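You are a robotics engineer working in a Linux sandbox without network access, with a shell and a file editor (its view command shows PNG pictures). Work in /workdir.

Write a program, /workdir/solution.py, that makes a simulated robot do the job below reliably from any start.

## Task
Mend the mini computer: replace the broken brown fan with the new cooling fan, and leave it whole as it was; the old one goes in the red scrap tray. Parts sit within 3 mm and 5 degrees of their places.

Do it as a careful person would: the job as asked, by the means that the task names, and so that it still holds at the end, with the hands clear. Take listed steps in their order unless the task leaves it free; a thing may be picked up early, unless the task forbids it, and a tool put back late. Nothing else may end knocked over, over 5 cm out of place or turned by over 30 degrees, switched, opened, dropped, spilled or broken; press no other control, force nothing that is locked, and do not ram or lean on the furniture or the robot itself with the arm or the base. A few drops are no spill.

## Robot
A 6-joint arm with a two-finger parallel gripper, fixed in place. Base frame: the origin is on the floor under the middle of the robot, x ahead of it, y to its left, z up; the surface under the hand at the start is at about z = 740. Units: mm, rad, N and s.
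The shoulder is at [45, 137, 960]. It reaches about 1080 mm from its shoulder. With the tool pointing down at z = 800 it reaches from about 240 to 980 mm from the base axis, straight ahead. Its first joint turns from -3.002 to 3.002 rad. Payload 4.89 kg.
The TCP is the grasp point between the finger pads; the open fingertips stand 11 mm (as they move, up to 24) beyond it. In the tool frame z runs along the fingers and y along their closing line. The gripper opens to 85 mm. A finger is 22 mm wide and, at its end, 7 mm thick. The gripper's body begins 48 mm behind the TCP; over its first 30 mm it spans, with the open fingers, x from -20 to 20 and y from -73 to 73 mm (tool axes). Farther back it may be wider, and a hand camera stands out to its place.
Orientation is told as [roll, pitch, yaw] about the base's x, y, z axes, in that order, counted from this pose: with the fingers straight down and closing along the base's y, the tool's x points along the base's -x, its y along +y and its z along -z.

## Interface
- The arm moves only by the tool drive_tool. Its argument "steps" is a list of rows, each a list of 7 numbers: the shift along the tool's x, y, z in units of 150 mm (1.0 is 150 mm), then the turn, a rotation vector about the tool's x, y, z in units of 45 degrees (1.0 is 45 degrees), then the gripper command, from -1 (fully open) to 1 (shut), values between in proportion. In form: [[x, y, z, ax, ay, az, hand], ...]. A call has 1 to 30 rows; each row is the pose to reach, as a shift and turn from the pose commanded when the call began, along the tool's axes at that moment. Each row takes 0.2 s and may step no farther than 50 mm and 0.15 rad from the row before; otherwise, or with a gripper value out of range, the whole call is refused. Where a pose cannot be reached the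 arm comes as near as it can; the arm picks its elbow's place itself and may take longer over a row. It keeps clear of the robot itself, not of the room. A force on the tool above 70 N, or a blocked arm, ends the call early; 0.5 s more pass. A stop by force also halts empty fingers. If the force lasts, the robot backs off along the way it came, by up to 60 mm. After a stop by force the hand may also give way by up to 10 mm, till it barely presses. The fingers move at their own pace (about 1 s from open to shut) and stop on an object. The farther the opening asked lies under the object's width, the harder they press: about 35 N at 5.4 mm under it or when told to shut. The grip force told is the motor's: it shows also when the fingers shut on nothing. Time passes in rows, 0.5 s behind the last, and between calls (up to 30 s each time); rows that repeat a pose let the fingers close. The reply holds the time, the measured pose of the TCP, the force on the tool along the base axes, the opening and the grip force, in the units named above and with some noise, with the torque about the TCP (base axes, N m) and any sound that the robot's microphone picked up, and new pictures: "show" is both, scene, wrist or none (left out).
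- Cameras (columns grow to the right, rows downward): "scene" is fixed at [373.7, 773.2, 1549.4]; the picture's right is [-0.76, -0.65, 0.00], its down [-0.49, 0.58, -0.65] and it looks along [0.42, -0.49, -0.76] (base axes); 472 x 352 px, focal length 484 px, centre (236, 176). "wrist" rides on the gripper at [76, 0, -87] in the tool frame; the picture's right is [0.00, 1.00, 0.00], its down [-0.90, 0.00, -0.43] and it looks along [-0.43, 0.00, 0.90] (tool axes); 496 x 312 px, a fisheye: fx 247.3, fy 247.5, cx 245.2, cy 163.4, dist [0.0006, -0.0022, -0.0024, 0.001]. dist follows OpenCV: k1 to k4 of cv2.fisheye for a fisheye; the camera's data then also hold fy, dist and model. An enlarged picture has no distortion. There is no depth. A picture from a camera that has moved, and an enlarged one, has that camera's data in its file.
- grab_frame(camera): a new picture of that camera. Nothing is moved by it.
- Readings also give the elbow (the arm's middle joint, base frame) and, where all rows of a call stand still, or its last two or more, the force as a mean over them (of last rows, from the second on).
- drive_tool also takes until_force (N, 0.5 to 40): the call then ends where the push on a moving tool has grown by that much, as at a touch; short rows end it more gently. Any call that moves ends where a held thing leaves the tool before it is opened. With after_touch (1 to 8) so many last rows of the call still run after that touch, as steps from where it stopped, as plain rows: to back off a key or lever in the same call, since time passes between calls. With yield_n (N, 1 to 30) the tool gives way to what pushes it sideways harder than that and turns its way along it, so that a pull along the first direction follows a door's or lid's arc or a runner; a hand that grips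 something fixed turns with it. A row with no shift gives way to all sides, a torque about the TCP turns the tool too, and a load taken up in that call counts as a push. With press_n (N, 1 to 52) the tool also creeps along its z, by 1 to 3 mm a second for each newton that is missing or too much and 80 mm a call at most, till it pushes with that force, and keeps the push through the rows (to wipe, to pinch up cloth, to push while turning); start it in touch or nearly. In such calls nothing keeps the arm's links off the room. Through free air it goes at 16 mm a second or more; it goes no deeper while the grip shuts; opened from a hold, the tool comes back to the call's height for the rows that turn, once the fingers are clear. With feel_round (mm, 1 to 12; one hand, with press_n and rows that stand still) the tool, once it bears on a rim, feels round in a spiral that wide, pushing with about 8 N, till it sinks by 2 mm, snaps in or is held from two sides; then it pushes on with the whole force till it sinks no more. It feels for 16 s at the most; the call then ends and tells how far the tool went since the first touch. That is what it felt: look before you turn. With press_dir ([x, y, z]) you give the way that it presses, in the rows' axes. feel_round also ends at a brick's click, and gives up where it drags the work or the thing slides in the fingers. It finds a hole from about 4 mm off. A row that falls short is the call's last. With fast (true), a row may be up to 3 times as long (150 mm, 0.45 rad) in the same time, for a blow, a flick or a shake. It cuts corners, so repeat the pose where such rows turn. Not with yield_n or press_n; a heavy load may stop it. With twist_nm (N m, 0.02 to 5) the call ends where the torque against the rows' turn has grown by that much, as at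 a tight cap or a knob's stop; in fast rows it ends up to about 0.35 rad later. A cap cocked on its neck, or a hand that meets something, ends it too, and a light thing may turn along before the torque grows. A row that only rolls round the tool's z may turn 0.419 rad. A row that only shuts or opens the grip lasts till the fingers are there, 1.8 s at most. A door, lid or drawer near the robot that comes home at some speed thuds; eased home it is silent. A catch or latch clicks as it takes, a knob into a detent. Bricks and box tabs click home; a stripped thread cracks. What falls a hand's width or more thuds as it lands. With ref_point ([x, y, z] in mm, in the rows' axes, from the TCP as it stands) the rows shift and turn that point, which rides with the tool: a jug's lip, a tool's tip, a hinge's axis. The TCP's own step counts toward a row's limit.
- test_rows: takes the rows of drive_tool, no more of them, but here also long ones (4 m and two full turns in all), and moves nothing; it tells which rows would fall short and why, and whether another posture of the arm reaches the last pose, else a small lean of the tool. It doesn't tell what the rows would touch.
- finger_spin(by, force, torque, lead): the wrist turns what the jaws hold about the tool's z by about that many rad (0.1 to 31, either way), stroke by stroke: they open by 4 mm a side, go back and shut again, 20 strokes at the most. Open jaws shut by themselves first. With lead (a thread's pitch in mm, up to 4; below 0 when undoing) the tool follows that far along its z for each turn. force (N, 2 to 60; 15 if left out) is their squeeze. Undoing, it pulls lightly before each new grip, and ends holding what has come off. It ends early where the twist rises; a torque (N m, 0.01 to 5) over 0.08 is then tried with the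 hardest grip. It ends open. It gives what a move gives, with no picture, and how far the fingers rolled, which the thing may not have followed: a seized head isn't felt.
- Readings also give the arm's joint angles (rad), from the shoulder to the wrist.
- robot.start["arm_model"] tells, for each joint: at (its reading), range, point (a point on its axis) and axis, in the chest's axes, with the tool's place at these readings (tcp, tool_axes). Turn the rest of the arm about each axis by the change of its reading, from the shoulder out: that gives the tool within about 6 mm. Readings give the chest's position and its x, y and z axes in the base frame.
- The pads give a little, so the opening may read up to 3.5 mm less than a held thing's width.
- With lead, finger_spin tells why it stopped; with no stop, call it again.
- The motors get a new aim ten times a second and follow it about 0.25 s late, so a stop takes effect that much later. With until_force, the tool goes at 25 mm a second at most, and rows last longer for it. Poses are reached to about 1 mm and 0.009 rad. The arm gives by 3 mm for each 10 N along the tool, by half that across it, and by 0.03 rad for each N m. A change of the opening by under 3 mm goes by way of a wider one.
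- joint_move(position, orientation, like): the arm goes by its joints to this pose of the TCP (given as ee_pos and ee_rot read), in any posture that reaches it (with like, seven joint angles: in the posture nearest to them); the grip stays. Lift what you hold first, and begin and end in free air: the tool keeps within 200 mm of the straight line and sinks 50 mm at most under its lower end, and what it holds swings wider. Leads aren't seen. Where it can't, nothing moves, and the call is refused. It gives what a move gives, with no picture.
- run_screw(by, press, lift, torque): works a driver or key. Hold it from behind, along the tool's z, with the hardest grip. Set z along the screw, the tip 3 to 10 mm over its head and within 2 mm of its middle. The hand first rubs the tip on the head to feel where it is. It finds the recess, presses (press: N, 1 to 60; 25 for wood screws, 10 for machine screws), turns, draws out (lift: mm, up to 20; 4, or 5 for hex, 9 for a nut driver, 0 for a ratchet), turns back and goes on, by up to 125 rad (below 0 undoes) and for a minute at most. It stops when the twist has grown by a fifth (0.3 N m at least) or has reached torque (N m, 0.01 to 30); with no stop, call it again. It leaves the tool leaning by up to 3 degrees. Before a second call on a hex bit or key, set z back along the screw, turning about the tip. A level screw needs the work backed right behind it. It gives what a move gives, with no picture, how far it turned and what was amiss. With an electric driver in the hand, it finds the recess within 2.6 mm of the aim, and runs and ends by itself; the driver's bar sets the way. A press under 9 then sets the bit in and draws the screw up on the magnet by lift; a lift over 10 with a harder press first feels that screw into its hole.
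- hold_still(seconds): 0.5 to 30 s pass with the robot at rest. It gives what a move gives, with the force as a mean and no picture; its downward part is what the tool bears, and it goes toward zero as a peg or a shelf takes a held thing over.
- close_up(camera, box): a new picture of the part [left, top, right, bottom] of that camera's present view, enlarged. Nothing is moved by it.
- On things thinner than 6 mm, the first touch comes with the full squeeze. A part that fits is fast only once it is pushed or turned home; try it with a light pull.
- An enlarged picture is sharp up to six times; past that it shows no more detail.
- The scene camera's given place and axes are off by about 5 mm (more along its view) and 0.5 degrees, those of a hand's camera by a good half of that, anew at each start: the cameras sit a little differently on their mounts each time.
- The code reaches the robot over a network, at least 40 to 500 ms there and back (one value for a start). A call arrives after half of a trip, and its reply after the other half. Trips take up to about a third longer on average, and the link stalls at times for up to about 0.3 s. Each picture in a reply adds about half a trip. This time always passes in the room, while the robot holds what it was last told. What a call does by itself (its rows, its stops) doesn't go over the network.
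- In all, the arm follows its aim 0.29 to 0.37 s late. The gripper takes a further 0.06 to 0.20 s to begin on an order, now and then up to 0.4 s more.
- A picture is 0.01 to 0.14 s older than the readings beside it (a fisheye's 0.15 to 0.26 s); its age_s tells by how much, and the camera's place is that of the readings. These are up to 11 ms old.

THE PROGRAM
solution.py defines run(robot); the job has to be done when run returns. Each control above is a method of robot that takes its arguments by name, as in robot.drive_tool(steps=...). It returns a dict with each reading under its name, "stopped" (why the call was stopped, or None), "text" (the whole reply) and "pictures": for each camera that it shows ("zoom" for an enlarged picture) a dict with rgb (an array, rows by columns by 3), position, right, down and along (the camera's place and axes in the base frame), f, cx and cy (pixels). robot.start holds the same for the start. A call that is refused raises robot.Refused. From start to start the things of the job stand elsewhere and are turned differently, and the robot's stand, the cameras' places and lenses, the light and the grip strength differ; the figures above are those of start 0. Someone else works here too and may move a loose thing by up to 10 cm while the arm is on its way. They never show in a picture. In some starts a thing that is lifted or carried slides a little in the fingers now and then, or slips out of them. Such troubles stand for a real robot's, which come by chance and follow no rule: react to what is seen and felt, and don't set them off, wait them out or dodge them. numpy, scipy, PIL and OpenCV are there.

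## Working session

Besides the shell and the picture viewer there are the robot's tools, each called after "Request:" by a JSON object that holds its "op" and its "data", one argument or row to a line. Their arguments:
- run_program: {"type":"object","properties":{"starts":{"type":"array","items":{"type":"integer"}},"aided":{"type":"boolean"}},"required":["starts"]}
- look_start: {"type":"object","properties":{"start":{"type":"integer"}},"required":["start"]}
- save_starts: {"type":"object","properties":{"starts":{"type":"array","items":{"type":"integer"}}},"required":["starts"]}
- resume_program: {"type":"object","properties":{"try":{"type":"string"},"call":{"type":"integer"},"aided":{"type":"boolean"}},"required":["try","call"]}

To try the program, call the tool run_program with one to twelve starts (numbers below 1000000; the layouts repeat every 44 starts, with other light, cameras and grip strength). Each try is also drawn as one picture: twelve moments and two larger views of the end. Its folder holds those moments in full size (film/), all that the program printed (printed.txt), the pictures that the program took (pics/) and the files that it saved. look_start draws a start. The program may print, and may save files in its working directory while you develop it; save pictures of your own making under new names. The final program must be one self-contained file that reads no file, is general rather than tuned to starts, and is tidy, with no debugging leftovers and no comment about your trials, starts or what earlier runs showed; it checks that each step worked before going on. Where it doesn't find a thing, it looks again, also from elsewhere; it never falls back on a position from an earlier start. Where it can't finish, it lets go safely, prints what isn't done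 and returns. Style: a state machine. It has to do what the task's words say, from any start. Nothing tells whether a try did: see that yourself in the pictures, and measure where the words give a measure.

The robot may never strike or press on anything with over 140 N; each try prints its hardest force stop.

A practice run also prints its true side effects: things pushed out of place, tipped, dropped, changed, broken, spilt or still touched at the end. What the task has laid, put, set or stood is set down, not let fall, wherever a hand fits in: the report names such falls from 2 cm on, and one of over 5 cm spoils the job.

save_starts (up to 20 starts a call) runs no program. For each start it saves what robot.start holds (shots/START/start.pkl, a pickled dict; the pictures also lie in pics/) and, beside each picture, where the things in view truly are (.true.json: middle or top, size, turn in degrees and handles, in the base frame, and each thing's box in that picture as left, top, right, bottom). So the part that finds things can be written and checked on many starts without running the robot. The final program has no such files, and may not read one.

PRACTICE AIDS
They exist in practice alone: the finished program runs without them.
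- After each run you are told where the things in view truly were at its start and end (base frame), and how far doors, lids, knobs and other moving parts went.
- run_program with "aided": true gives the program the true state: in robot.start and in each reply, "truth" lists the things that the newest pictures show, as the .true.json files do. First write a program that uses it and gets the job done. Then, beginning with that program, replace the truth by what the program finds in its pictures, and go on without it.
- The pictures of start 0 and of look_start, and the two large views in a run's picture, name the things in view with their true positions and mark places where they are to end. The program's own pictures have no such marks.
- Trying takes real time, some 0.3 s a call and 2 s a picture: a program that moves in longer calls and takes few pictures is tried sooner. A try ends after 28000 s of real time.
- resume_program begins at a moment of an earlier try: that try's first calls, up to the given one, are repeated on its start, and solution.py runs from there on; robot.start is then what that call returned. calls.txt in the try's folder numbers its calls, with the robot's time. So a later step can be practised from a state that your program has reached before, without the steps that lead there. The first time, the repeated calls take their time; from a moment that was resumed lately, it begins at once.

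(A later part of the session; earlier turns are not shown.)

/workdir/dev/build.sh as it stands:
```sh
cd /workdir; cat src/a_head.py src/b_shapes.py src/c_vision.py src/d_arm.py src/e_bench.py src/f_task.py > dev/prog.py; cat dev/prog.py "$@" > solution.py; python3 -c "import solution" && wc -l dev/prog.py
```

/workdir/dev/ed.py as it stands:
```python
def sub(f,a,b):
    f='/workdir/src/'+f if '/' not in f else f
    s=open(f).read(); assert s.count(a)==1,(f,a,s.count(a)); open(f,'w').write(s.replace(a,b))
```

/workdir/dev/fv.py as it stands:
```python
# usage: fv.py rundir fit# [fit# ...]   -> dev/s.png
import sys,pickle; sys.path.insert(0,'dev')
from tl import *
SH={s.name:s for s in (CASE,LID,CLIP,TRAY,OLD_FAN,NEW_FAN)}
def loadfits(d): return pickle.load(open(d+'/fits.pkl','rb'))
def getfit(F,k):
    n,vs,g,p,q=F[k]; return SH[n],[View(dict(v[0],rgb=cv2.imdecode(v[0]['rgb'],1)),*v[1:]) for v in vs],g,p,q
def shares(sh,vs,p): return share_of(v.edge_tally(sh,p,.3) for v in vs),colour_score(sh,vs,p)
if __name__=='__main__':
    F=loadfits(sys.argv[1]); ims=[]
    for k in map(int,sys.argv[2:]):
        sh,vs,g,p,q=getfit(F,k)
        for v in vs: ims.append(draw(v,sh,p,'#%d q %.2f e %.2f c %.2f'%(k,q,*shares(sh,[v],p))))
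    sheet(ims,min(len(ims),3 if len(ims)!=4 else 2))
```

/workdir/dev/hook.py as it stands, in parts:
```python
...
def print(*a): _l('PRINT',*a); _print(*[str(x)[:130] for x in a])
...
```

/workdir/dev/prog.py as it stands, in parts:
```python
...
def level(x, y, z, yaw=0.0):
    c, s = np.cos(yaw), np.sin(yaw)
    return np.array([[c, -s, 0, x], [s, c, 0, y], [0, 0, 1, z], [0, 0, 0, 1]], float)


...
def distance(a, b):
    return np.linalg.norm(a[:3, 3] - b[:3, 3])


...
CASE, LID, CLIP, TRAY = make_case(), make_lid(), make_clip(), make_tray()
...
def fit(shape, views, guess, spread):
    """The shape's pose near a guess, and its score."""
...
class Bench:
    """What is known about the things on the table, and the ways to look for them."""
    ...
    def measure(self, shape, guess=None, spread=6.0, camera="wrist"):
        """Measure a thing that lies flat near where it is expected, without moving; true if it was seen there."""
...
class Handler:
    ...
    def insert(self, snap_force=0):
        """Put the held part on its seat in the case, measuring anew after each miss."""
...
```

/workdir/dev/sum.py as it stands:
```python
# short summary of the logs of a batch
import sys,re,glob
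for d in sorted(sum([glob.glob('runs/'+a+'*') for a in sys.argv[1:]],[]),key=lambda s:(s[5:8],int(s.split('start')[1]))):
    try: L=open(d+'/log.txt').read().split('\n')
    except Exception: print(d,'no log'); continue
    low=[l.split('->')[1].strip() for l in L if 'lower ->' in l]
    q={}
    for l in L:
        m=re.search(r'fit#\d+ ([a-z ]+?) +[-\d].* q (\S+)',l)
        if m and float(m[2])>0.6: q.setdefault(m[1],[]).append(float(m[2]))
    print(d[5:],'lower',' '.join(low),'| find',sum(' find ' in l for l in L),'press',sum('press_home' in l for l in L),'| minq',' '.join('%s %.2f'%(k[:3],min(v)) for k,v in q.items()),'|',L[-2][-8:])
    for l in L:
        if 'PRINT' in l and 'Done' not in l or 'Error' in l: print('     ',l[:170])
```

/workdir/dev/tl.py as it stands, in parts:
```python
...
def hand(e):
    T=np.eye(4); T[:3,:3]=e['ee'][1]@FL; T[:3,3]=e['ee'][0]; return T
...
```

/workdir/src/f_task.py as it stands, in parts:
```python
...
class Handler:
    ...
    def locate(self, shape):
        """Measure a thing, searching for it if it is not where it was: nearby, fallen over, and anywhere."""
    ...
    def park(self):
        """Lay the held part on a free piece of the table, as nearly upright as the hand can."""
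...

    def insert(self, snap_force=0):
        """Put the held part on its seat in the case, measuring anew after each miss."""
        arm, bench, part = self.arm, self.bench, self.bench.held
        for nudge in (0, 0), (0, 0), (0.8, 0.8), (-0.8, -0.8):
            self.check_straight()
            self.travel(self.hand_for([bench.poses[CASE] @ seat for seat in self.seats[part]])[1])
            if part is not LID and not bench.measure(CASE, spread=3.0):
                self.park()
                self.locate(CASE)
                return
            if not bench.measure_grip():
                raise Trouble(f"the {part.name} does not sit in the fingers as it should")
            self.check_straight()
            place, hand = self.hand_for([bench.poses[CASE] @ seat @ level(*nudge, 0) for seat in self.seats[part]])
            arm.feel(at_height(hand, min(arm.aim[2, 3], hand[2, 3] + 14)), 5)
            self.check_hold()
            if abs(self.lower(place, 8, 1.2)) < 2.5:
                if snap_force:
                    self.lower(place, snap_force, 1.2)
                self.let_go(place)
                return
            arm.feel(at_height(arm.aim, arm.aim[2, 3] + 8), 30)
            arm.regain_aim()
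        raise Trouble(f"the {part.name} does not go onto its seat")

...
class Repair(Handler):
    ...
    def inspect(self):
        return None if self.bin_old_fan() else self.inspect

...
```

View /workdir/dev/s.png

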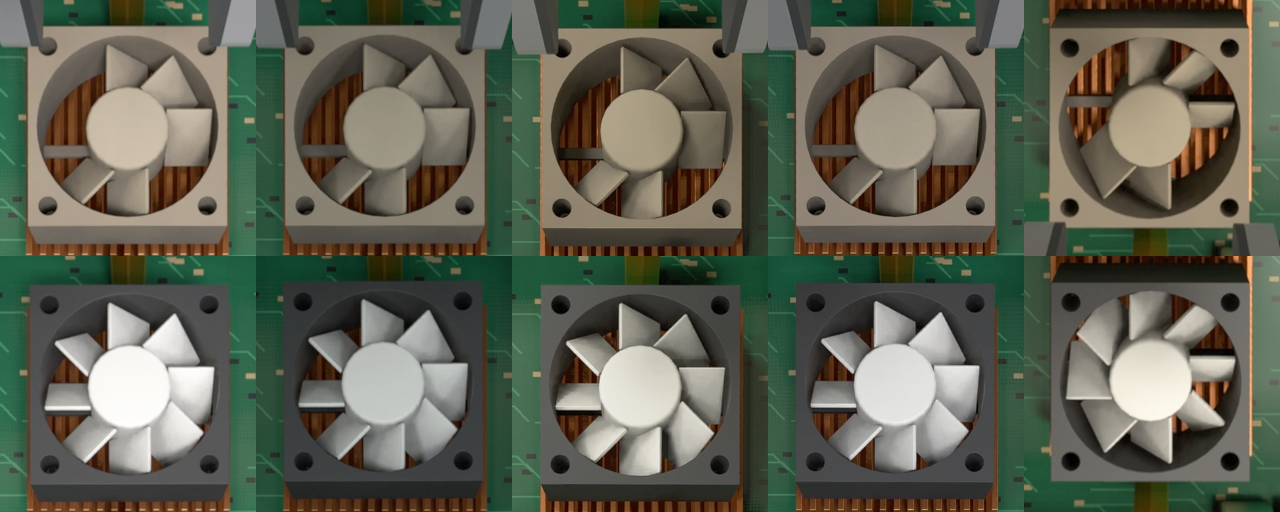

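Request:
{"op": "run_program", "data": {
  "starts": [124,125,126,127,128,129,130,131,132,133,134,135]
}}

```text
start 124: the program ran to its end; ended at 267 s after 144 calls; force stops 0; side effects: none; picture: runs/023_start124/film.png
truly, at the start (base frame, mm): mini computer case middle [612.0, 443.0, 770.0], turned -134.0 degrees; cooling fan middle [664.0, 285.0, 747.0], turned 94.0 degrees; vented lid middle [612.0, 443.0, 805.0], turned -134.0 degrees; red scrap tray top [825.0, 133.0, 744.0], turned -54.0 degrees
truly, at the end (base frame, mm): mini computer case middle [611.0, 443.0, 770.0], turned -134.0 degrees; vented lid middle [611.0, 443.0, 805.0], turned -134.0 degrees; broken brown fan middle [828.0, 134.0, 751.0], turned -54.0 degrees; red scrap tray top [825.0, 133.0, 744.0], turned -54.0 degrees; red scrap tray middle [825.0, 133.0, 752.0], turned -54.0 degrees
Done: the new fan is in, the computer is closed and the old fan is in the tray.

start 125: the program ran to its end; ended at 387 s after 179 calls; force stops 0; side effects: none; picture: runs/023_start125/film.png
truly, at the start (base frame, mm): mini computer case middle [337.0, 791.0, 770.0], turned -45.0 degrees; cooling fan middle [380.0, 501.0, 747.0], turned 122.0 degrees; vented lid middle [337.0, 791.0, 805.0], turned -45.0 degrees; red scrap tray top [520.0, 624.0, 744.0], turned -116.0 degrees
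truly, at the end (base frame, mm): mini computer case middle [337.0, 790.0, 770.0], turned -45.0 degrees; vented lid middle [337.0, 790.0, 805.0], turned -45.0 degrees; broken brown fan middle [520.0, 624.0, 751.0], turned -116.0 degrees; red scrap tray top [520.0, 624.0, 744.0], turned -116.0 degrees; red scrap tray middle [520.0, 624.0, 752.0], turned -116.0 degrees
Trouble with the step to put the clip back: the clip is no longer between the fingers
Trouble with the step to put the lid back: stopped in row 7: the held thing left the tool; the commanded pose is now the measured 
Done: the new fan is in, the computer is closed and the old fan is in the tray.

start 126: the program ran to its end; ended at 294 s after 142 calls; force stops 0; side effects: none; picture: runs/023_start126/film.png
truly, at the start (base frame, mm): mini computer case middle [779.0, 474.0, 770.0], turned -142.0 degrees; cooling fan middle [676.0, 255.0, 747.0], turned 72.0 degrees; vented lid middle [779.0, 474.0, 805.0], turned -142.0 degrees; red scrap tray top [798.0, 186.0, 744.0], turned -111.0 degrees
truly, at the end (base frame, mm): mini computer case middle [779.0, 474.0, 770.0], turned -142.0 degrees; vented lid middle [779.0, 474.0, 805.0], turned -142.0 degrees; broken brown fan middle [804.0, 184.0, 751.0], turned -111.0 degrees; red scrap tray top [798.0, 186.0, 744.0], turned -111.0 degrees; red scrap tray middle [798.0, 186.0, 752.0], turned -111.0 degrees
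Done: the new fan is in, the computer is closed and the old fan is in the tray.

start 127: the program ran to its end; ended at 308 s after 154 calls; force stops 0; side effects: none; picture: runs/023_start127/film.png
truly, at the start (base frame, mm): mini computer case middle [615.0, 520.0, 770.0], turned -64.0 degrees; cooling fan middle [697.0, 372.0, 747.0], turned -99.0 degrees; vented lid middle [615.0, 520.0, 805.0], turned -64.0 degrees; red scrap tray top [755.0, 158.0, 744.0], turned -67.0 degrees; red scrap tray middle [755.0, 158.0, 752.0], turned -67.0 degrees
truly, at the end (base frame, mm): mini computer case middle [615.0, 520.0, 770.0], turned -64.0 degrees; vented lid middle [615.0, 520.0, 805.0], turned -64.0 degrees; broken brown fan middle [755.0, 158.0, 751.0], turned -67.0 degrees; red scrap tray top [755.0, 158.0, 744.0], turned -67.0 degrees; red scrap tray middle [755.0, 158.0, 752.0], turned -67.0 degrees
Trouble with the step to fit the new fan: the new fan is no longer between the fingers
Done: the new fan is in, the computer is closed and the old fan is in the tray.

start 128: the program ran to its end; ended at 321 s after 143 calls; force stops 0; side effects: none; picture: runs/023_start128/film.png
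truly, at the start (base frame, mm): mini computer case middle [682.0, 493.0, 770.0], turned -122.0 degrees; cooling fan middle [641.0, 273.0, 747.0], turned -48.0 degrees; vented lid middle [682.0, 493.0, 805.0], turned -122.0 degrees; red scrap tray top [802.0, 242.0, 744.0], turned -63.0 degrees
truly, at the end (base frame, mm): mini computer case middle [682.0, 493.0, 770.0], turned -122.0 degrees; vented lid middle [682.0, 493.0, 805.0], turned -122.0 degrees; broken brown fan middle [799.0, 241.0, 751.0], turned -63.0 degrees; red scrap tray top [802.0, 242.0, 744.0], turned -63.0 degrees; red scrap tray middle [802.0, 242.0, 752.0], turned -63.0 degrees
Done: the new fan is in, the computer is closed and the old fan is in the tray.

start 129: the program ran to its end; ended at 289 s after 142 calls; force stops 0; side effects: none; picture: runs/023_start129/film.png
truly, at the start (base frame, mm): mini computer case middle [656.0, 615.0, 770.0], turned -109.0 degrees; cooling fan middle [641.0, 405.0, 747.0], turned -37.0 degrees; vented lid middle [656.0, 615.0, 805.0], turned -109.0 degrees; red scrap tray top [688.0, 234.0, 744.0], turned -165.0 degrees; red scrap tray middle [688.0, 234.0, 752.0], turned -165.0 degrees
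truly, at the end (base frame, mm): mini computer case middle [656.0, 615.0, 770.0], turned -109.0 degrees; vented lid middle [656.0, 615.0, 805.0], turned -109.0 degrees; broken brown fan middle [689.0, 234.0, 751.0], turned -165.0 degrees; red scrap tray top [688.0, 234.0, 744.0], turned -165.0 degrees; red scrap tray middle [688.0, 234.0, 752.0], turned -165.0 degrees
Done: the new fan is in, the computer is closed and the old fan is in the tray.

start 130: the program ran to its end; ended at 326 s after 139 calls; force stops 0; side effects: none; picture: runs/023_start130/film.png
truly, at the start (base frame, mm): mini computer case middle [659.0, 527.0, 770.0], turned -51.0 degrees; cooling fan middle [727.0, 344.0, 747.0], turned 14.0 degrees; vented lid middle [659.0, 527.0, 805.0], turned -51.0 degrees; red scrap tray top [753.0, 204.0, 744.0], turned 76.0 degrees
truly, at the end (base frame, mm): mini computer case middle [659.0, 527.0, 770.0], turned -51.0 degrees; vented lid middle [659.0, 527.0, 805.0], turned -51.0 degrees; broken brown fan middle [755.0, 204.0, 751.0], turned -104.0 degrees; red scrap tray top [753.0, 204.0, 744.0], turned 76.0 degrees; red scrap tray middle [753.0, 204.0, 752.0], turned 76.0 degrees
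Done: the new fan is in, the computer is closed and the old fan is in the tray.

start 131: the program ran to its end; ended at 425 s after 165 calls; force stops 0; side effects: none; picture: runs/023_start131/film.png
truly, at the start (base frame, mm): mini computer case middle [769.0, 568.0, 770.0], turned -36.0 degrees; cooling fan middle [687.0, 357.0, 747.0], turned 80.0 degrees; vented lid middle [769.0, 568.0, 805.0], turned -36.0 degrees; red scrap tray top [843.0, 96.0, 744.0], turned -98.0 degrees
truly, at the end (base frame, mm): mini computer case middle [769.0, 568.0, 770.0], turned -37.0 degrees; vented lid middle [769.0, 568.0, 805.0], turned -36.0 degrees; broken brown fan middle [831.0, 131.0, 751.0], turned -108.0 degrees; red scrap tray top [843.0, 96.0, 744.0], turned -98.0 degrees; red scrap tray middle [843.0, 96.0, 752.0], turned -98.0 degrees
Trouble with the step to put the old fan in the tray: stopped in row 14: the held thing left the tool; the commanded pose is now t
Trouble with the step to fit the new fan: the fingers met something on their way to the new fan
Done: the new fan is in, the computer is closed and the old fan is in the tray.

start 132: the program ran to its end; ended at 276 s after 141 calls; force stops 0; side effects: none; picture: runs/023_start132/film.png
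truly, at the start (base frame, mm): mini computer case middle [781.0, 527.0, 770.0], turned -123.0 degrees; cooling fan middle [688.0, 366.0, 747.0], turned -113.0 degrees; vented lid middle [781.0, 527.0, 805.0], turned -123.0 degrees; red scrap tray top [765.0, 236.0, 744.0], turned 76.0 degrees
truly, at the end (base frame, mm): mini computer case middle [780.0, 527.0, 770.0], turned -124.0 degrees; vented lid middle [780.0, 527.0, 805.0], turned -123.0 degrees; broken brown fan middle [768.0, 236.0, 751.0], turned -104.0 degrees; red scrap tray top [765.0, 236.0, 744.0], turned 76.0 degrees; red scrap tray middle [765.0, 236.0, 752.0], turned 76.0 degrees
Done: the new fan is in, the computer is closed and the old fan is in the tray.

start 133: the program ran to its end; ended at 274 s after 145 calls; force stops 0; side effects: none; picture: runs/023_start133/film.png
truly, at the start (base frame, mm): mini computer case middle [699.0, 642.0, 770.0], turned -110.0 degrees; cooling fan middle [675.0, 477.0, 747.0], turned -67.0 degrees; vented lid middle [699.0, 642.0, 805.0], turned -110.0 degrees; red scrap tray top [600.0, 237.0, 744.0], turned -76.0 degrees; red scrap tray middle [600.0, 237.0, 752.0], turned -76.0 degrees
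truly, at the end (base frame, mm): mini computer case middle [698.0, 642.0, 770.0], turned -110.0 degrees; vented lid middle [698.0, 642.0, 805.0], turned -110.0 degrees; broken brown fan middle [601.0, 240.0, 751.0], turned -76.0 degrees; red scrap tray top [600.0, 237.0, 744.0], turned -76.0 degrees; red scrap tray middle [600.0, 237.0, 752.0], turned -76.0 degrees
Done: the new fan is in, the computer is closed and the old fan is in the tray.

start 134: the program ran to its end; ended at 275 s after 143 calls; force stops 0; side effects: none; picture: runs/023_start134/film.png
truly, at the start (base frame, mm): mini computer case middle [544.0, 437.0, 770.0], turned -36.0 degrees; cooling fan middle [586.0, 267.0, 747.0], turned 97.0 degrees; vented lid middle [544.0, 437.0, 805.0], turned -36.0 degrees; red scrap tray top [775.0, 346.0, 744.0], turned -78.0 degrees; red scrap tray middle [775.0, 346.0, 752.0], turned -78.0 degrees
truly, at the end (base frame, mm): mini computer case middle [544.0, 437.0, 770.0], turned -36.0 degrees; vented lid middle [544.0, 437.0, 805.0], turned -36.0 degrees; broken brown fan middle [776.0, 346.0, 751.0], turned -78.0 degrees; red scrap tray top [775.0, 346.0, 744.0], turned -78.0 degrees; red scrap tray middle [775.0, 346.0, 752.0], turned -78.0 degrees
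Done: the new fan is in, the computer is closed and the old fan is in the tray.

start 135: the program ran to its end; ended at 291 s after 147 calls; force stops 0; side effects: none; picture: runs/023_start135/film.png
truly, at the start (base frame, mm): mini computer case middle [602.0, 616.0, 770.0], turned -134.0 degrees; cooling fan middle [669.0, 430.0, 747.0], turned 39.0 degrees; vented lid middle [602.0, 616.0, 805.0], turned -134.0 degrees; red scrap tray top [610.0, 267.0, 744.0], turned -122.0 degrees; red scrap tray middle [610.0, 267.0, 752.0], turned -122.0 degrees
truly, at the end (base frame, mm): mini computer case middle [602.0, 616.0, 770.0], turned -134.0 degrees; vented lid middle [602.0, 616.0, 805.0], turned -134.0 degrees; broken brown fan middle [610.0, 267.0, 751.0], turned -122.0 degrees; red scrap tray top [610.0, 267.0, 744.0], turned -122.0 degrees; red scrap tray middle [610.0, 267.0, 752.0], turned -122.0 degrees
Done: the new fan is in, the computer is closed and the old fan is in the tray.
```

```bash
cd /workdir && python3 dev/sum.py 023_; awk '$1>115 && $1<320' runs/023_start131/log.txt | grep -v attitude | cut -c1-185 | head -90
```

```text
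023_start124 lower 0.3 -0.1 -0.0 -0.4 -0.8 -0.8 0.8 -0.4 | find 0 press 0 | minq lid 0.92 tra 0.70 new 0.82 cas 0.80 cli 0.81 old 0.87 | 4 cpu 24
023_start125 lower 0.2 -0.1 0.3 0.2 0.3 0.3 1.5 0.2 | find 1 press 0 | minq lid 0.93 tra 0.91 new 0.84 cas 0.87 cli 0.86 old 0.87 | 9 cpu 31
       203.5 c102 PRINT Trouble with the step to put the clip back: the clip is no longer between the fingers
       278.3 c139 PRINT Trouble with the step to put the lid back: stopped in row 7: the held thing left the tool; the commanded pose is now the measured one
023_start126 lower 0.1 -0.5 0.3 -0.7 0.5 0.5 1.2 -0.2 | find 0 press 0 | minq lid 0.94 tra 0.82 new 0.89 cas 0.83 cli 0.82 old 0.89 | 2 cpu 23
023_start127 lower -0.4 0.1 0.1 -0.1 0.5 0.5 1.2 -0.0 | find 1 press 0 | minq lid 0.90 tra 0.91 new 0.87 cas 0.86 cli 0.89 old 0.90 | 4 cpu 27
       158.7 c82  PRINT Trouble with the step to fit the new fan: the new fan is no longer between the fingers
023_start128 lower 0.2 -0.3 -0.1 -0.5 0.2 0.2 1.7 0.6 | find 0 press 0 | minq lid 0.95 tra 0.71 new 0.87 cas 0.80 cli 0.86 old 0.87 | 3 cpu 24
023_start129 lower -0.1 -0.1 0.6 -0.3 0.2 0.1 1.5 -1.5 | find 0 press 0 | minq lid 0.96 tra 0.82 new 0.85 cas 0.61 cli 0.87 old 0.86 | 2 cpu 22
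023_start130 lower 0.2 -0.1 0.1 -0.2 0.6 0.6 1.1 0.0 | find 0 press 0 | minq lid 0.94 tra 0.85 new 0.85 cas 0.85 cli 0.87 old 0.90 | 9 cpu 22
023_start131 lower 0.1 0.4 0.3 1.0 1.0 1.6 0.3 | find 1 press 0 | minq lid 0.93 tra 0.88 new 0.83 cas 0.87 cli 0.81 old 0.73 | 5 cpu 45
       160.0 c70  PRINT Trouble with the step to put the old fan in the tray: stopped in row 14: the held thing left the tool; the commanded pose is now the measured one
       248.7 c92  PRINT Trouble with the step to fit the new fan: the fingers met something on their way to the new fan
023_start132 lower -0.0 -0.6 0.3 -0.7 0.1 0.1 1.5 0.4 | find 0 press 0 | minq lid 0.95 tra 0.78 new 0.82 cas 0.75 cli 0.77 old 0.87 | 1 cpu 22
023_start133 lower -0.0 -0.2 0.1 -0.5 0.0 -0.1 1.7 0.2 | find 0 press 0 | minq lid 0.97 tra 0.71 new 0.91 cas 0.86 cli 0.88 old 0.94 | 5 cpu 24
023_start134 lower 0.2 0.1 0.3 0.2 0.4 0.4 1.2 0.2 | find 0 press 0 | minq lid 0.95 tra 0.85 new 0.85 cas 0.62 cli 0.84 old 0.88 | 3 cpu 24
023_start135 lower 0.2 0.1 0.1 0.3 0.2 0.2 1.4 0.1 | find 0 press 0 | minq lid 0.93 tra 0.88 new 0.90 cas 0.85 cli 0.79 old 0.86 | 7 cpu 24
 115.4 c54        drive   530.0  669.4  852.1 yaw   53.3 tilt  0.2 err [-0.2  0.2  0.1] F [0.4, 0.3, 0.1] o 29.1  
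 115.4 c55     fit#20 clip   530.3  670.5  747.5 yaw   53.3 tilt  0.0 q 0.93 e0.90 
 115.4 c55  scrap_old_fan
 115.4 c55  locate old fan
 120.4 c56        drive   767.9  566.6  851.5 yaw   53.4 tilt  0.2 err [ 0.1 -1.1 -0.5] F [0.2, -0.8, -0.7] o 29.1  
 120.4 c57     fit#21 old fan   768.0  567.9  773.5 yaw  -36.5 tilt  0.0 q 0.90 e0.83 
 120.4 c57  locate tray
 127.1 c58        drive   854.5   87.3  851.6 yaw   -7.8 tilt  0.2 err [ 0.5  0.1 -0.4] F [-0.2, 0.8, 0.3] o 29.1  
 127.1 c59     fit#22 tray   843.2   96.2  752.5 yaw   81.9 tilt  0.0 q 0.97 e0.96 
 127.1 c59  pick old fan
 133.5 c60        drive   767.9  568.0  852.5 yaw   53.3 tilt  0.2 err [-0.1  0.1  0.5] F [0.3, 0.0, 0.4] o 29.1  
 135.4 c61        drive   767.9  567.9  852.4 yaw   53.3 tilt  0.2 err [-0.1  0.   0.4] F [0.5, -0.1, 0.6] o 66.0  
 140.7 c62        drive   767.1  568.4  789.6 yaw   53.3 tilt  0.2 err [-0.9  0.5 -0.2] F [0.3, -0.3, 0.2] o 66.0  
 140.7 c63     fit#23 old fan   767.9  567.7  774.1 yaw  -36.6 tilt  0.1 q 0.94 e0.90 6d
 144.4 c64        drive   767.7  568.0  790.3 yaw   53.3 tilt  0.3 err [-0.3  0.1  0.5] F [0.8, -0.4, 0.2] o 50.0  
 147.1 c65        drive   768.6  568.3  804.1 yaw   53.3 tilt  0.3 err [0.6 0.4 0.3] F [0.3, 0.7, 0.2] o 50.0  
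 149.3 c66        drive   769.0  568.0  840.1 yaw   53.3 tilt  0.3 err [ 1.   0.1 -0.3] F [-0.1, -0.1, -0.6] o 50.0  
 149.3 c67     fit#24 old fan   768.3  568.2  823.8 yaw  -36.6 tilt  0.1 q 0.92 e0.87 6d
 149.3 c67    in hand True [ -0.3   0.8 -16.3] [  0.4   0.3 -89.9]
 155.1 c68        drive   805.1  332.3  840.2 yaw   23.4 tilt  0.2 err [-0.7  0.4  0.1] F [0.0, -0.3, -0.5] o 50.0  
 158.8 c69        drive   838.4  130.6  840.2 yaw   -3.5 tilt  0.7 err [-5.2 34.6  0.4] F [0.4, 0.0, -0.8] o 1.2  stopped in row 14: the held thing left the tool; the commanded pose is
 160.0 c70    TROUBLE stopped in row 14: the held thing left the tool; the commanded pose is now the measured one
 160.0 c70  PRINT Trouble with the step to put the old fan in the tray: stopped in row 14: the held thing left the tool; the commanded pose is now the measured one
 160.0 c70  recover
 160.0 c70  let_go
 162.1 c71        drive   838.6  130.4  840.2 yaw   -3.4 tilt  0.5 err [ 0.2 -0.2  0. ] F [-0.3, 0.7, 0.1] o 66.4  
 164.6 c72        drive   838.1  131.3  865.4 yaw   -3.4 tilt  0.5 err [-0.4  0.4  0.2] F [0.3, 0.3, -0.1] o 66.4  
 165.9 c73  scrap_old_fan
 165.9 c73  locate old fan
 167.8 c74        drive   838.2  131.1  870.1 yaw   -3.4 tilt  0.5 err [ 0.1 -0.2 -0.3] F [-0.2, -0.1, 0.6] o 66.4  
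 167.8 c74  study old fan
 174.1 c75        drive   859.1  165.7 1020.4 yaw -118.1 tilt  0.2 err [0.5 0.1 0.4] F [-0.1, 0.0, 1.0] o 66.4  
 180.9 c77        drive   798.8  130.6 1019.8 yaw   -0.3 tilt  0.2 err [ 0.5 -0.7 -0.2] F [0.1, -0.3, -0.5] o 66.4  
 187.8 c79        drive   858.0   96.9 1019.8 yaw  117.5 tilt  0.3 err [-0.4  0.3 -0.2] F [-0.2, 0.2, 0.2] o 66.4  
 187.8 c80     fit#25 old fan   829.3  131.5  751.6 yaw  -18.0 tilt  4.6 q 0.81 FALLEN 150.0 13s
 203.5 c81        drive   849.4   97.2 1020.2 yaw  117.5 tilt  0.3 err [-0.   0.3  0.2] F [-0.5, -0.3, -0.5] o 66.4  
 210.5 c83        drive   788.9  131.5 1020.4 yaw    0.0 tilt  0.2 err [-0.4 -0.2  0.4] F [-0.2, 0.1, 0.2] o 66.4  
 217.3 c85        drive   850.1  165.6 1020.2 yaw -117.9 tilt  0.2 err [ 0.5 -0.4  0.2] F [-0.6, 0.1, 0.6] o 66.4  
 217.3 c86     fit#26 old fan   829.8  131.3  750.9 yaw  161.8 tilt  0.8 q 0.73 FALLEN 25.0 10s
 217.3 c86  locate tray
 233.9 c87        drive   843.2   96.4  851.6 yaw   -8.4 tilt  0.3 err [-0.   0.2 -0.4] F [0.0, -0.2, 0.3] o 66.4  
 233.9 c88     fit#27 tray   843.4   96.3  752.5 yaw   82.0 tilt  0.0 q 0.92 e0.95 
 233.9 c88  fit_new_fan
 233.9 c88  locate new fan
 238.8 c89        drive   686.8  358.1  851.4 yaw  -10.0 tilt  0.2 err [-1.3 -0.2 -0.6] F [1.0, 0.6, 0.0] o 66.4  
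 238.8 c90     fit#28 new fan   686.3  357.1  747.5 yaw   79.7 tilt  0.0 q 0.88 e0.90 
 238.8 c90  pick new fan
 241.7 c91        drive   686.7  356.9  851.4 yaw  -10.0 tilt  0.2 err [ 0.4 -0.2 -0.6] F [0.3, 0.2, -1.0] o 66.4  
 248.7 c92        drive   686.9  357.7  772.0 yaw  -10.0 tilt  0.1 err [0.6 0.6 8.2] F [0.1, -0.3, 1.2] o 66.4  stopped in row 30: the force on the tool changed by as much as was ask
 248.7 c92    TROUBLE the fingers met something on their way to the new fan
 248.7 c92  PRINT Trouble with the step to fit the new fan: the fingers met something on their way to the new fan
 248.7 c92  recover
 248.7 c92  let_go
 251.1 c93        drive   686.1  357.5  795.4 yaw  -10.0 tilt  0.2 err [-0.2  0.4 -1.6] F [0.2, 0.6, 0.5] o 66.4  
 252.3 c94  fit_new_fan
 252.3 c94  locate new fan
 254.7 c95        drive   685.9  358.1  850.3 yaw  -10.0 tilt  0.2 err [-0.2  0.6 -1.7] F [-0.7, -0.4, -0.3] o 66.4  
 260.1 c96        drive   686.1  357.6  851.9 yaw   79.8 tilt  0.0 err [-0.2  0.5 -0.1] F [0.1, 0.6, 0.0] o 66.4  
 260.1 c97     fit#29 new fan   685.4  356.1  747.5 yaw   73.2 tilt  0.0 q 0.04 e0.05 
 260.1 c97  find new fan
 265.1 c98        drive   652.8  338.1 1019.9 yaw   18.6 tilt  0.2 err [ 1.2  0.8 -0.1] F [0.4, 0.2, 0.2] o 66.4  
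 265.1 c98  scan new fan wrist
 265.1 c100    fit#30 new fan   669.9  412.8  747.5 yaw   72.5 tilt  0.0 q 0.88 e0.91 
 270.6 c101       drive   669.6  412.5  851.4 yaw  -17.6 tilt  0.1 err [-0.3 -0.3 -0.6] F [0.0, 0.1, 0.3] o 66.4  
 270.6 c102    fit#31 new fan   670.0  413.5  747.5 yaw   72.6 tilt  0.0 q 0.85 e0.90 
 270.6 c102 pick new fan
 278.7 c103       drive   670.2  413.1  763.8 yaw  -17.6 tilt  0.1 err [ 0.2 -0.4  0. ] F [-0.2, -0.4, -0.3] o 66.4  
 278.7 c104    fit#32 new fan   670.3  413.8  747.7 yaw   72.5 tilt  0.1 q 0.83 e0.88 6d
 282.1 c105       drive   670.2  413.1  764.1 yaw  -17.6 tilt  0.1 err [ 0.2 -0.4  0.3] F [0.1, -0.2, -0.8] o 50.0  
 284.8 c106       drive   670.1  413.0  777.3 yaw  -17.6 tilt  0.1 err [ 0.1 -0.5 -0.5] F [0.3, 0.4, -0.4] o 50.0  
 287.2 c107       drive   670.9  413.6  839.4 yaw  -17.6 tilt  0.1 err [ 0.9  0.1 -0.7] F [-0.4, -0.6, -0.3] o 50.0  
 287.2 c108    fit#33 new fan   670.5  413.6  817.7 yaw   72.3 tilt  0.4 q 0.88 e0.87 6d
 287.2 c108   in hand True [ -0.4  -0.1 -21.7] [ 0.2  0.4 89.9]
 287.2 c108 insert
 290.1 c109       drive   669.9  413.1  845.1 yaw  -17.6 tilt  0.1 err [-0.1 -0.4 -0.4] F [-0.1, 0.5, -0.1] o 50.0  
 294.9 c110       drive   767.9  567.6  845.2 yaw   53.5 tilt  0.3 err [ 0.2  0.  -0. ] F [0.3, 0.3, -1.1] o 50.0  
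 294.9 c111    fit#34 case   767.7  567.7  770.0 yaw  -36.5 tilt  0.0 q 0.88 e0.86 
 294.9 c112    fit#35 new fan   767.1  567.5  823.7 yaw  143.4 tilt  0.1 q 0.92 e0.86 6d
 294.9 c112   in hand True [ -0.6   0.6 -21.5] [ 0.3  0.3 89.9]
 301.5 c113       drive   768.8  567.7  808.8 yaw   53.5 tilt  0.3 err [ 0.4 -0.  -0.2] F [-1.1, -0.4, 0.0] o 50.0  
 305.9 c114       drive   769.2  568.0  795.3 yaw   53.5 tilt  0.4 err [ 0.8  0.3 17.1] F [-0.1, 0.0, 0.2] o 50.0  stopped in row 17: the force on the tool changed by as much as was ask
 305.9 c114   lower -> 0.3
 305.9 c114 let_go
 307.6 c115       drive   768.7  568.8  795.2 yaw   53.5 tilt  0.3 err [ 0.3  1.1 -0.1] F [0.7, 0.3, 0.4] o 66.0  
 310.0 c116       drive   768.7  567.3  819.9 yaw   53.5 tilt  0.4 err [ 0.4 -0.3 -0.4] F [-0.6, -0.8, 0.5] o 66.0  
 311.3 c117 fit_new_fan
 311.3 c117 locate new fan
 313.5 c118       drive   768.4  567.1  851.8 yaw   53.5 tilt  0.3 err [-0.3 -0.2 -0.2] F [0.2, -0.2, 0.4] o 66.0  
 313.5 c119    fit#36 new fan   768.1  568.5  773.5 yaw  143.4 tilt  0.0 q 0.90 e0.85 
 313.5 c119 fit_clip
```

View /workdir/runs/023_start131/film.png

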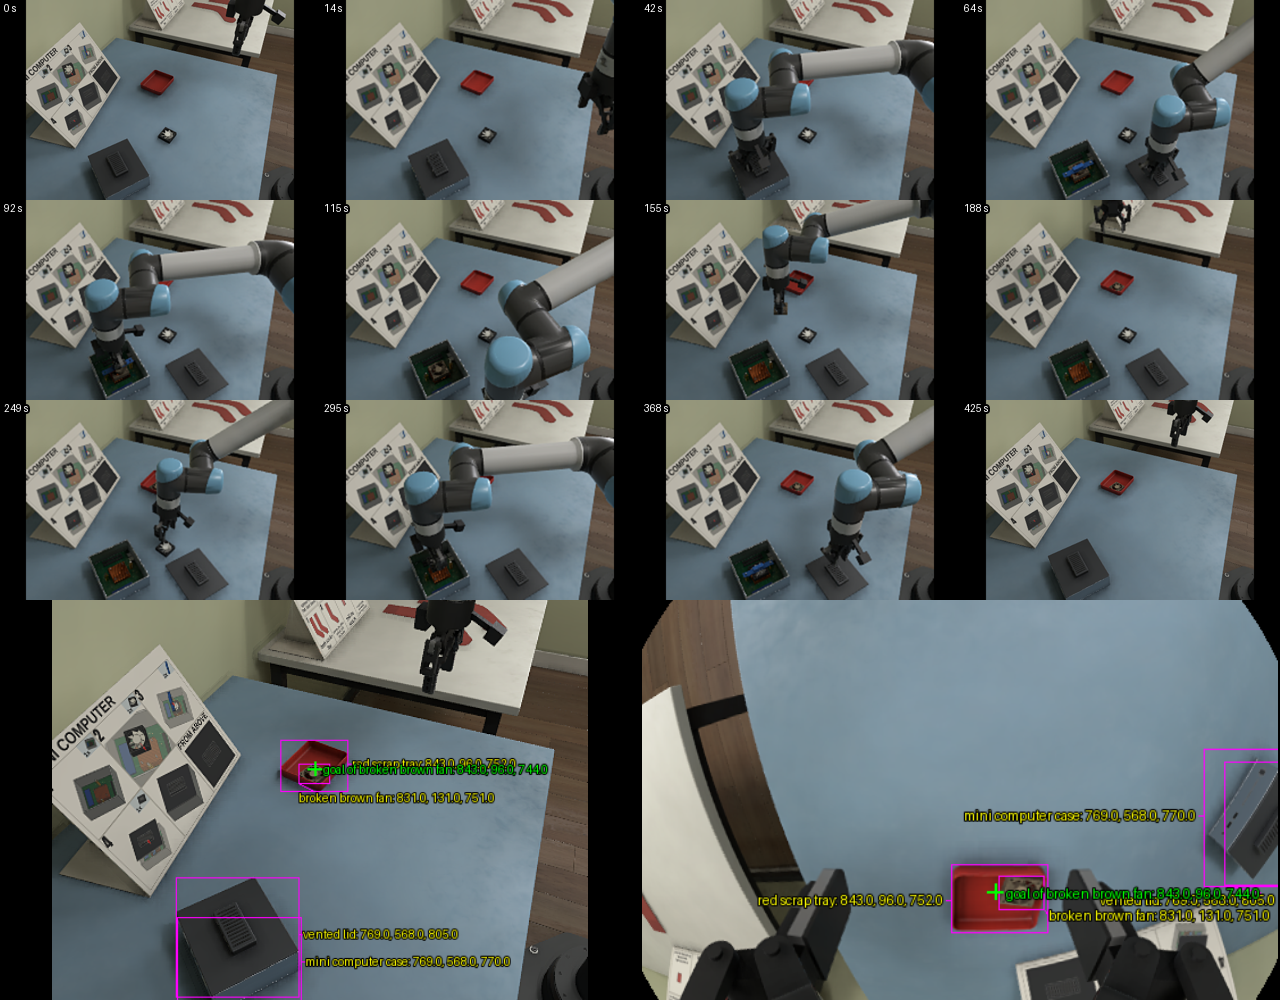

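```bash
cd /workdir && for d in runs/02[123]_*; do echo -n "${d#runs/} "; grep "fit#.* case" $d/log.txt | awk '{printf "%s(%s) ", $(NF-1), $9}'; echo; done; grep -B6 -A12 "lower -> -1.5" runs/023_start129/log.txt | cut -c1-180
```

```text
021_start100 0.54(85.0) 0.80(-94.8) 0.80(-94.8) 0.80(-94.9) 0.84(-94.8) 
021_start101 0.57(93.4) 0.84(-86.6) 0.83(-86.5) 0.83(-86.6) 0.83(-86.6) 
021_start102 0.85(-3.0) 0.87(-3.2) 0.87(-3.1) 0.87(-3.1) 
021_start103 0.57(116.0) 0.85(-64.0) 0.83(-64.2) 0.85(-64.2) 0.86(-64.0) 
021_start104 0.53(82.9) 0.83(-97.1) 0.83(-97.2) 0.84(-97.3) 0.85(-97.2) 
021_start105 0.55(121.0) 0.84(-58.7) 0.85(-58.8) 0.89(-58.7) 0.85(-58.7) 
021_start106 0.60(127.4) 0.88(-52.3) 0.87(-52.4) 0.91(-52.2) 0.86(-52.3) 
021_start107 0.60(62.2) 0.84(-117.4) 0.84(-117.5) 0.83(-117.4) 0.85(-117.5) 
021_start108 0.58(139.6) 0.87(-40.1) 0.88(-39.9) 0.90(-40.0) 0.87(-39.9) 
021_start109 0.58(38.9) 0.85(-141.1) 0.84(-141.2) 0.87(-141.0) 0.87(-141.1) 
021_start110 0.55(16.7) 0.81(-163.1) 0.80(-163.1) 0.79(-163.2) 0.84(-163.1) 
021_start111 0.59(97.8) 0.83(-82.3) 0.82(-82.4) 0.85(-82.2) 0.82(-82.4) 
022_start112 0.55(116.4) 0.80(-63.6) 0.79(-63.9) 0.85(-63.8) 0.81(-63.8) 
022_start113 0.54(100.3) 0.88(-79.4) 0.83(-79.8) 0.90(-79.6) 0.89(-79.5) 
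022_start114 0.58(32.4) 0.86(-147.4) 0.83(-147.3) 0.84(-147.3) 0.86(-147.3) 
022_start115 0.59(72.2) 0.85(-107.5) 0.84(-107.6) 0.88(-107.4) 0.88(-107.3) 
022_start116 0.56(49.0) 0.87(-130.9) 0.82(-131.1) 0.90(-131.0) 0.88(-130.8) 0.88(-130.8) 
022_start117 0.60(30.1) 0.87(-149.9) 0.85(-150.0) 0.87(-149.7) 0.87(-150.0) 
022_start118 0.57(119.4) 0.86(-60.8) 0.86(-60.7) 0.91(-60.4) 0.87(-60.7) 
022_start119 0.56(139.6) 0.84(-40.1) 0.84(-40.2) 0.84(-40.2) 0.85(-40.1) 
022_start120 0.57(110.1) 0.81(-70.2) 0.82(-70.2) 0.82(-70.1) 0.88(-69.8) 
022_start121 0.55(83.0) 0.85(-96.9) 0.82(-97.1) 0.85(-97.0) 0.88(-96.6) 
022_start122 0.56(84.7) 0.85(-94.9) 0.83(-94.9) 0.91(-94.7) 0.88(-94.8) 
022_start123 0.52(89.7) 0.82(-90.3) 0.82(-90.3) 0.87(-90.1) 0.82(-90.3) 
023_start124 0.53(45.7) 0.83(-134.1) 0.80(-134.4) 0.82(-134.1) 0.81(-134.1) 
023_start125 0.60(134.4) 0.89(-45.4) 0.87(-45.4) 0.90(-45.3) 0.90(-45.3) 
023_start126 0.53(37.8) 0.83(-141.9) 0.83(-142.0) 0.85(-141.9) 0.84(-142.0) 
023_start127 0.54(115.7) 0.87(-64.0) 0.88(-64.1) 0.88(-64.2) 0.86(-64.0) 
023_start128 0.57(57.1) 0.87(-122.3) 0.80(-122.5) 0.81(-122.5) 0.87(-122.3) 
023_start129 0.61(70.1) 0.87(-109.4) 0.77(-109.7) 0.83(-109.4) 0.87(-109.5) 
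023_start130 0.55(128.9) 0.86(-51.1) 0.85(-51.1) 0.88(-51.0) 0.87(-51.1) 
023_start131 0.57(143.2) 0.89(-36.5) 0.88(-36.5) 0.87(-36.5) 0.90(-36.4) 
023_start132 0.55(56.1) 0.78(-123.4) 0.75(-123.5) 0.80(-123.3) 0.80(-123.4) 
023_start133 0.57(70.1) 0.87(-109.5) 0.87(-109.4) 0.86(-109.4) 0.88(-109.4) 
023_start134 0.62(144.0) 0.82(-35.9) 0.85(-35.9) 0.87(-35.9) 0.84(-35.8) 
023_start135 0.59(46.0) 0.85(-133.6) 0.85(-133.8) 0.86(-133.6) 0.86(-133.6) 
 256.7 c128    fit#44 lid   654.8  614.8  828.2 yaw   70.4 tilt  0.1 q 0.96 e0.95 6d
 256.7 c128   in hand True [ -0.5   0.1 -23.4] [ 0.1  0.1 -0. ]
 258.9 c129       drive   653.6  614.7  843.2 yaw   70.4 tilt  0.2 err [-1.9  0.2  0.8] F [0.4, -0.5, -1.1] o 39.9  
 262.8 c130       drive   656.1  614.0  829.9 yaw   70.4 tilt  0.2 err [ 0.6 -0.5 18.3] F [-0.2, -0.3, 0.7] o 39.9  stopped in row 17: the force on the tool changed by as much as w
 262.8 c130   lower -> 1.5
 266.3 c131       drive   656.3  614.5  826.9 yaw   70.5 tilt  0.3 err [ 0.8 -0.  22.5] F [2.3, -3.1, 0.8] o 39.9 snap stopped in row 14: the force on the tool changed by as much a
 266.3 c131   lower -> -1.5
 266.3 c131 let_go
 267.7 c132       drive   655.5  615.2  825.5 yaw   70.5 tilt  0.3 err [-0.   0.7 -1.4] F [0.5, 0.4, 0.4] o 56.6  
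 269.9 c133       drive   655.8  615.4  850.9 yaw   70.5 tilt  0.3 err [ 0.3  0.9 -1. ] F [-0.7, -0.1, -0.2] o 56.6  
 270.9 c134 close_lid
 270.9 c134 locate lid
 272.4 c135       drive   655.5  615.7  856.7 yaw   70.5 tilt  0.3 err [-0.3  0.3  0.9] F [0.5, 0.2, 0.4] o 56.6  
 272.4 c136    fit#45 lid   655.4  613.9  805.0 yaw   70.4 tilt  0.0 q 0.98 e0.97 
 272.4 c136 inspect
 272.4 c136 locate old fan
 277.4 c137       drive   672.7  424.0  855.6 yaw   -0.6 tilt  0.4 err [ 0.5 -0.3 -0.1] F [-0.4, -0.4, -0.1] o 56.6  
 281.7 c138       drive   688.5  233.7  857.0 yaw  -74.9 tilt  0.3 err [-0.2  0.5  1.4] F [0.2, 0.8, 0.5] o 56.6  
 281.7 c139    fit#46 old fan   688.3  233.0  751.5 yaw -164.9 tilt  0.0 q 0.88 e0.95 
```

```bash
cd /workdir && grep "fit#.* case" runs/023_start132/log.txt runs/023_start129/log.txt | cut -c1-140 && K=$(grep "fit#.* case" runs/023_start132/log.txt | sed 's/.*fit#\([0-9]*\).*/\1/' | tail -4 | tr '\n' ' ') && python3 dev/fv.py runs/023_start132 $K && cat > dev/movedcase.py <<'E'
# what a case that is not where it is expected scores in the views taken with a part in the hand
import sys,glob,re; sys.path.insert(0,'dev')
from fv import *
from multiprocessing import Pool
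def one(d):
    F=loadfits(d); rng=np.random.default_rng(1); out=[]
    for k,f in enumerate(F):
        if f[0]=='case' and f[4]>.72 and len(f[1][0][3])>8:
            sh,vs,g,p,q=getfit(F,k); res=[]
            for _ in range(8):
                r=rng.uniform(12,100); a=rng.choice(4)*np.pi/2+rng.normal()*.15
                g2=p@level(r*np.cos(a),r*np.sin(a),0,rng.normal()*.03)
                p2,q2=fit(sh,vs,g2,(3,3,0,0,0,3/sh.radius))
                if distance(p2,p)>2: res.append(q2)
            out.append((q,max(res)))
    return out
if __name__=='__main__':
    with Pool(4) as P: R=np.array(sum(P.map(one,sorted(glob.glob('runs/02[123]_*'))),[]))
    print(len(R),'true: min %.2f mean %.2f sd %.3f'%(R[:,0].min(),R[:,0].mean(),R[:,0].std()),'| moved: worst',np.sort(R[:,1])[-8:].round(2))
E
timeout 550 python3 dev/movedcase.py
```

```text
runs/023_start132/log.txt:  66.1 c38     fit#14 case   780.0  527.4  770.0 yaw   56.1 tilt  0.0 q 0.55 e0.57 
runs/023_start132/log.txt:  66.1 c39     fit#15 case   780.0  527.8  770.0 yaw -123.4 tilt  0.0 q 0.78 e0.75 
runs/023_start132/log.txt: 168.6 c88     fit#31 case   779.9  527.7  770.0 yaw -123.5 tilt  0.0 q 0.75 e0.71 
runs/023_start132/log.txt: 207.3 c107    fit#37 case   780.4  527.2  770.0 yaw -123.3 tilt  0.0 q 0.80 e0.78 
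runs/023_start132/log.txt: 224.1 c117    fit#40 case   780.1  527.5  770.0 yaw -123.4 tilt  0.0 q 0.80 e0.76 
runs/023_start129/log.txt:  66.3 c38     fit#14 case   654.8  613.9  770.0 yaw   70.1 tilt  0.0 q 0.61 e0.63 
runs/023_start129/log.txt:  66.3 c39     fit#15 case   655.4  614.1  770.0 yaw -109.4 tilt  0.0 q 0.87 e0.84 
runs/023_start129/log.txt: 173.5 c87     fit#31 case   655.0  614.2  770.0 yaw -109.7 tilt  0.0 q 0.77 e0.73 
runs/023_start129/log.txt: 213.6 c107    fit#37 case   655.4  613.9  770.0 yaw -109.4 tilt  0.0 q 0.83 e0.80 
runs/023_start129/log.txt: 230.7 c117    fit#40 case   655.3  614.1  770.0 yaw -109.5 tilt  0.0 q 0.87 e0.85 
72 true: min 0.75 mean 0.85 sd 0.034 | moved: worst [0.66 0.67 0.67 0.68 0.68 0.69 0.69 0.7 ]
```

View /workdir/dev/s.png

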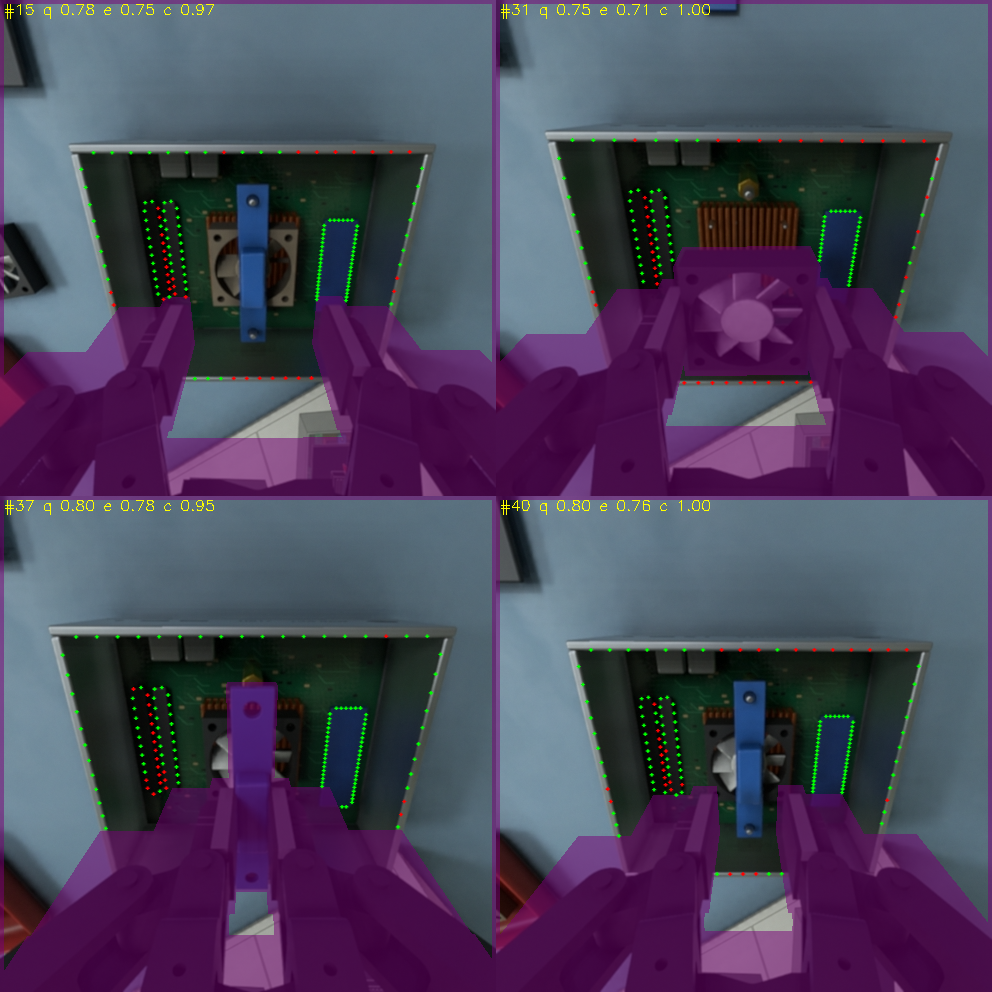

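```bash
cd /workdir && cat dev/ed.py && python3 - <<'E'
import sys; sys.path.insert(0,'dev')
from ed import sub
import inspect; print(inspect.getsource(sub))
E
grep -n "failed_grips = \[\]" -B8 -A2 src/f_task.py
```

```text
def sub(f,a,b):
    f='/workdir/src/'+f if '/' not in f else f
    s=open(f).read(); assert s.count(a)==1,(f,a,s.count(a)); open(f,'w').write(s.replace(a,b))
def sub(f,a,b):
    f='/workdir/src/'+f if '/' not in f else f
    s=open(f).read(); assert s.count(a)==1,(f,a,s.count(a)); open(f,'w').write(s.replace(a,b))

19-
20-    def __init__(self, robot):
21-        self.arm = Arm(robot)
22-        self.bench = Bench(robot, self.arm)
23-        self.troubles = Trouble, robot.Refused
24-        self.seats = {part: [seat] for part, seat in SEATS.items()}
25-        self.seats[NEW_FAN] = [SEATS[NEW_FAN] @ alike for alike in NEW_FAN.alike]
26-        self.width = 0.0
27:        self.failed_grips = []
28-
29-    def travel_height(self, hand):
```

```bash
cd /workdir && cp -r src dev/src_v2 && python3 - <<'E'
import sys; sys.path.insert(0,'dev')
from ed import sub
sub('f_task.py','''        self.failed_grips = []

''','''        self.failed_grips = []
        self.case_rechecked = False

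''')
sub('f_task.py','''    def insert(self, snap_force=0):
''','''    def confirm_case(self):
        """Measure the case past the held part; failing that, park the part and measure with an empty hand."""
        confirmed = self.bench.measure(CASE, spread=3.0) or self.case_rechecked
        if not confirmed:
            self.park()
            self.locate(CASE)
        self.case_rechecked = not confirmed
        return confirmed

    def insert(self, snap_force=0):
''')
sub('f_task.py','''            if part is not LID and not bench.measure(CASE, spread=3.0):
                self.park()
                self.locate(CASE)
                return
''','''            if part is not LID and not self.confirm_case():
                return
''')
E
cat > dev/blind.py <<'E'

# ---- development: the case is never recognised while a part is held
_m0=Bench.measure
def _m1(s,shape,*a,**k): return False if shape is CASE and s.held is not None else _m0(s,shape,*a,**k)
Bench.measure=_m1
E
sh dev/build.sh dev/hook.py dev/blind.py
```

```text
1296 dev/prog.py
```

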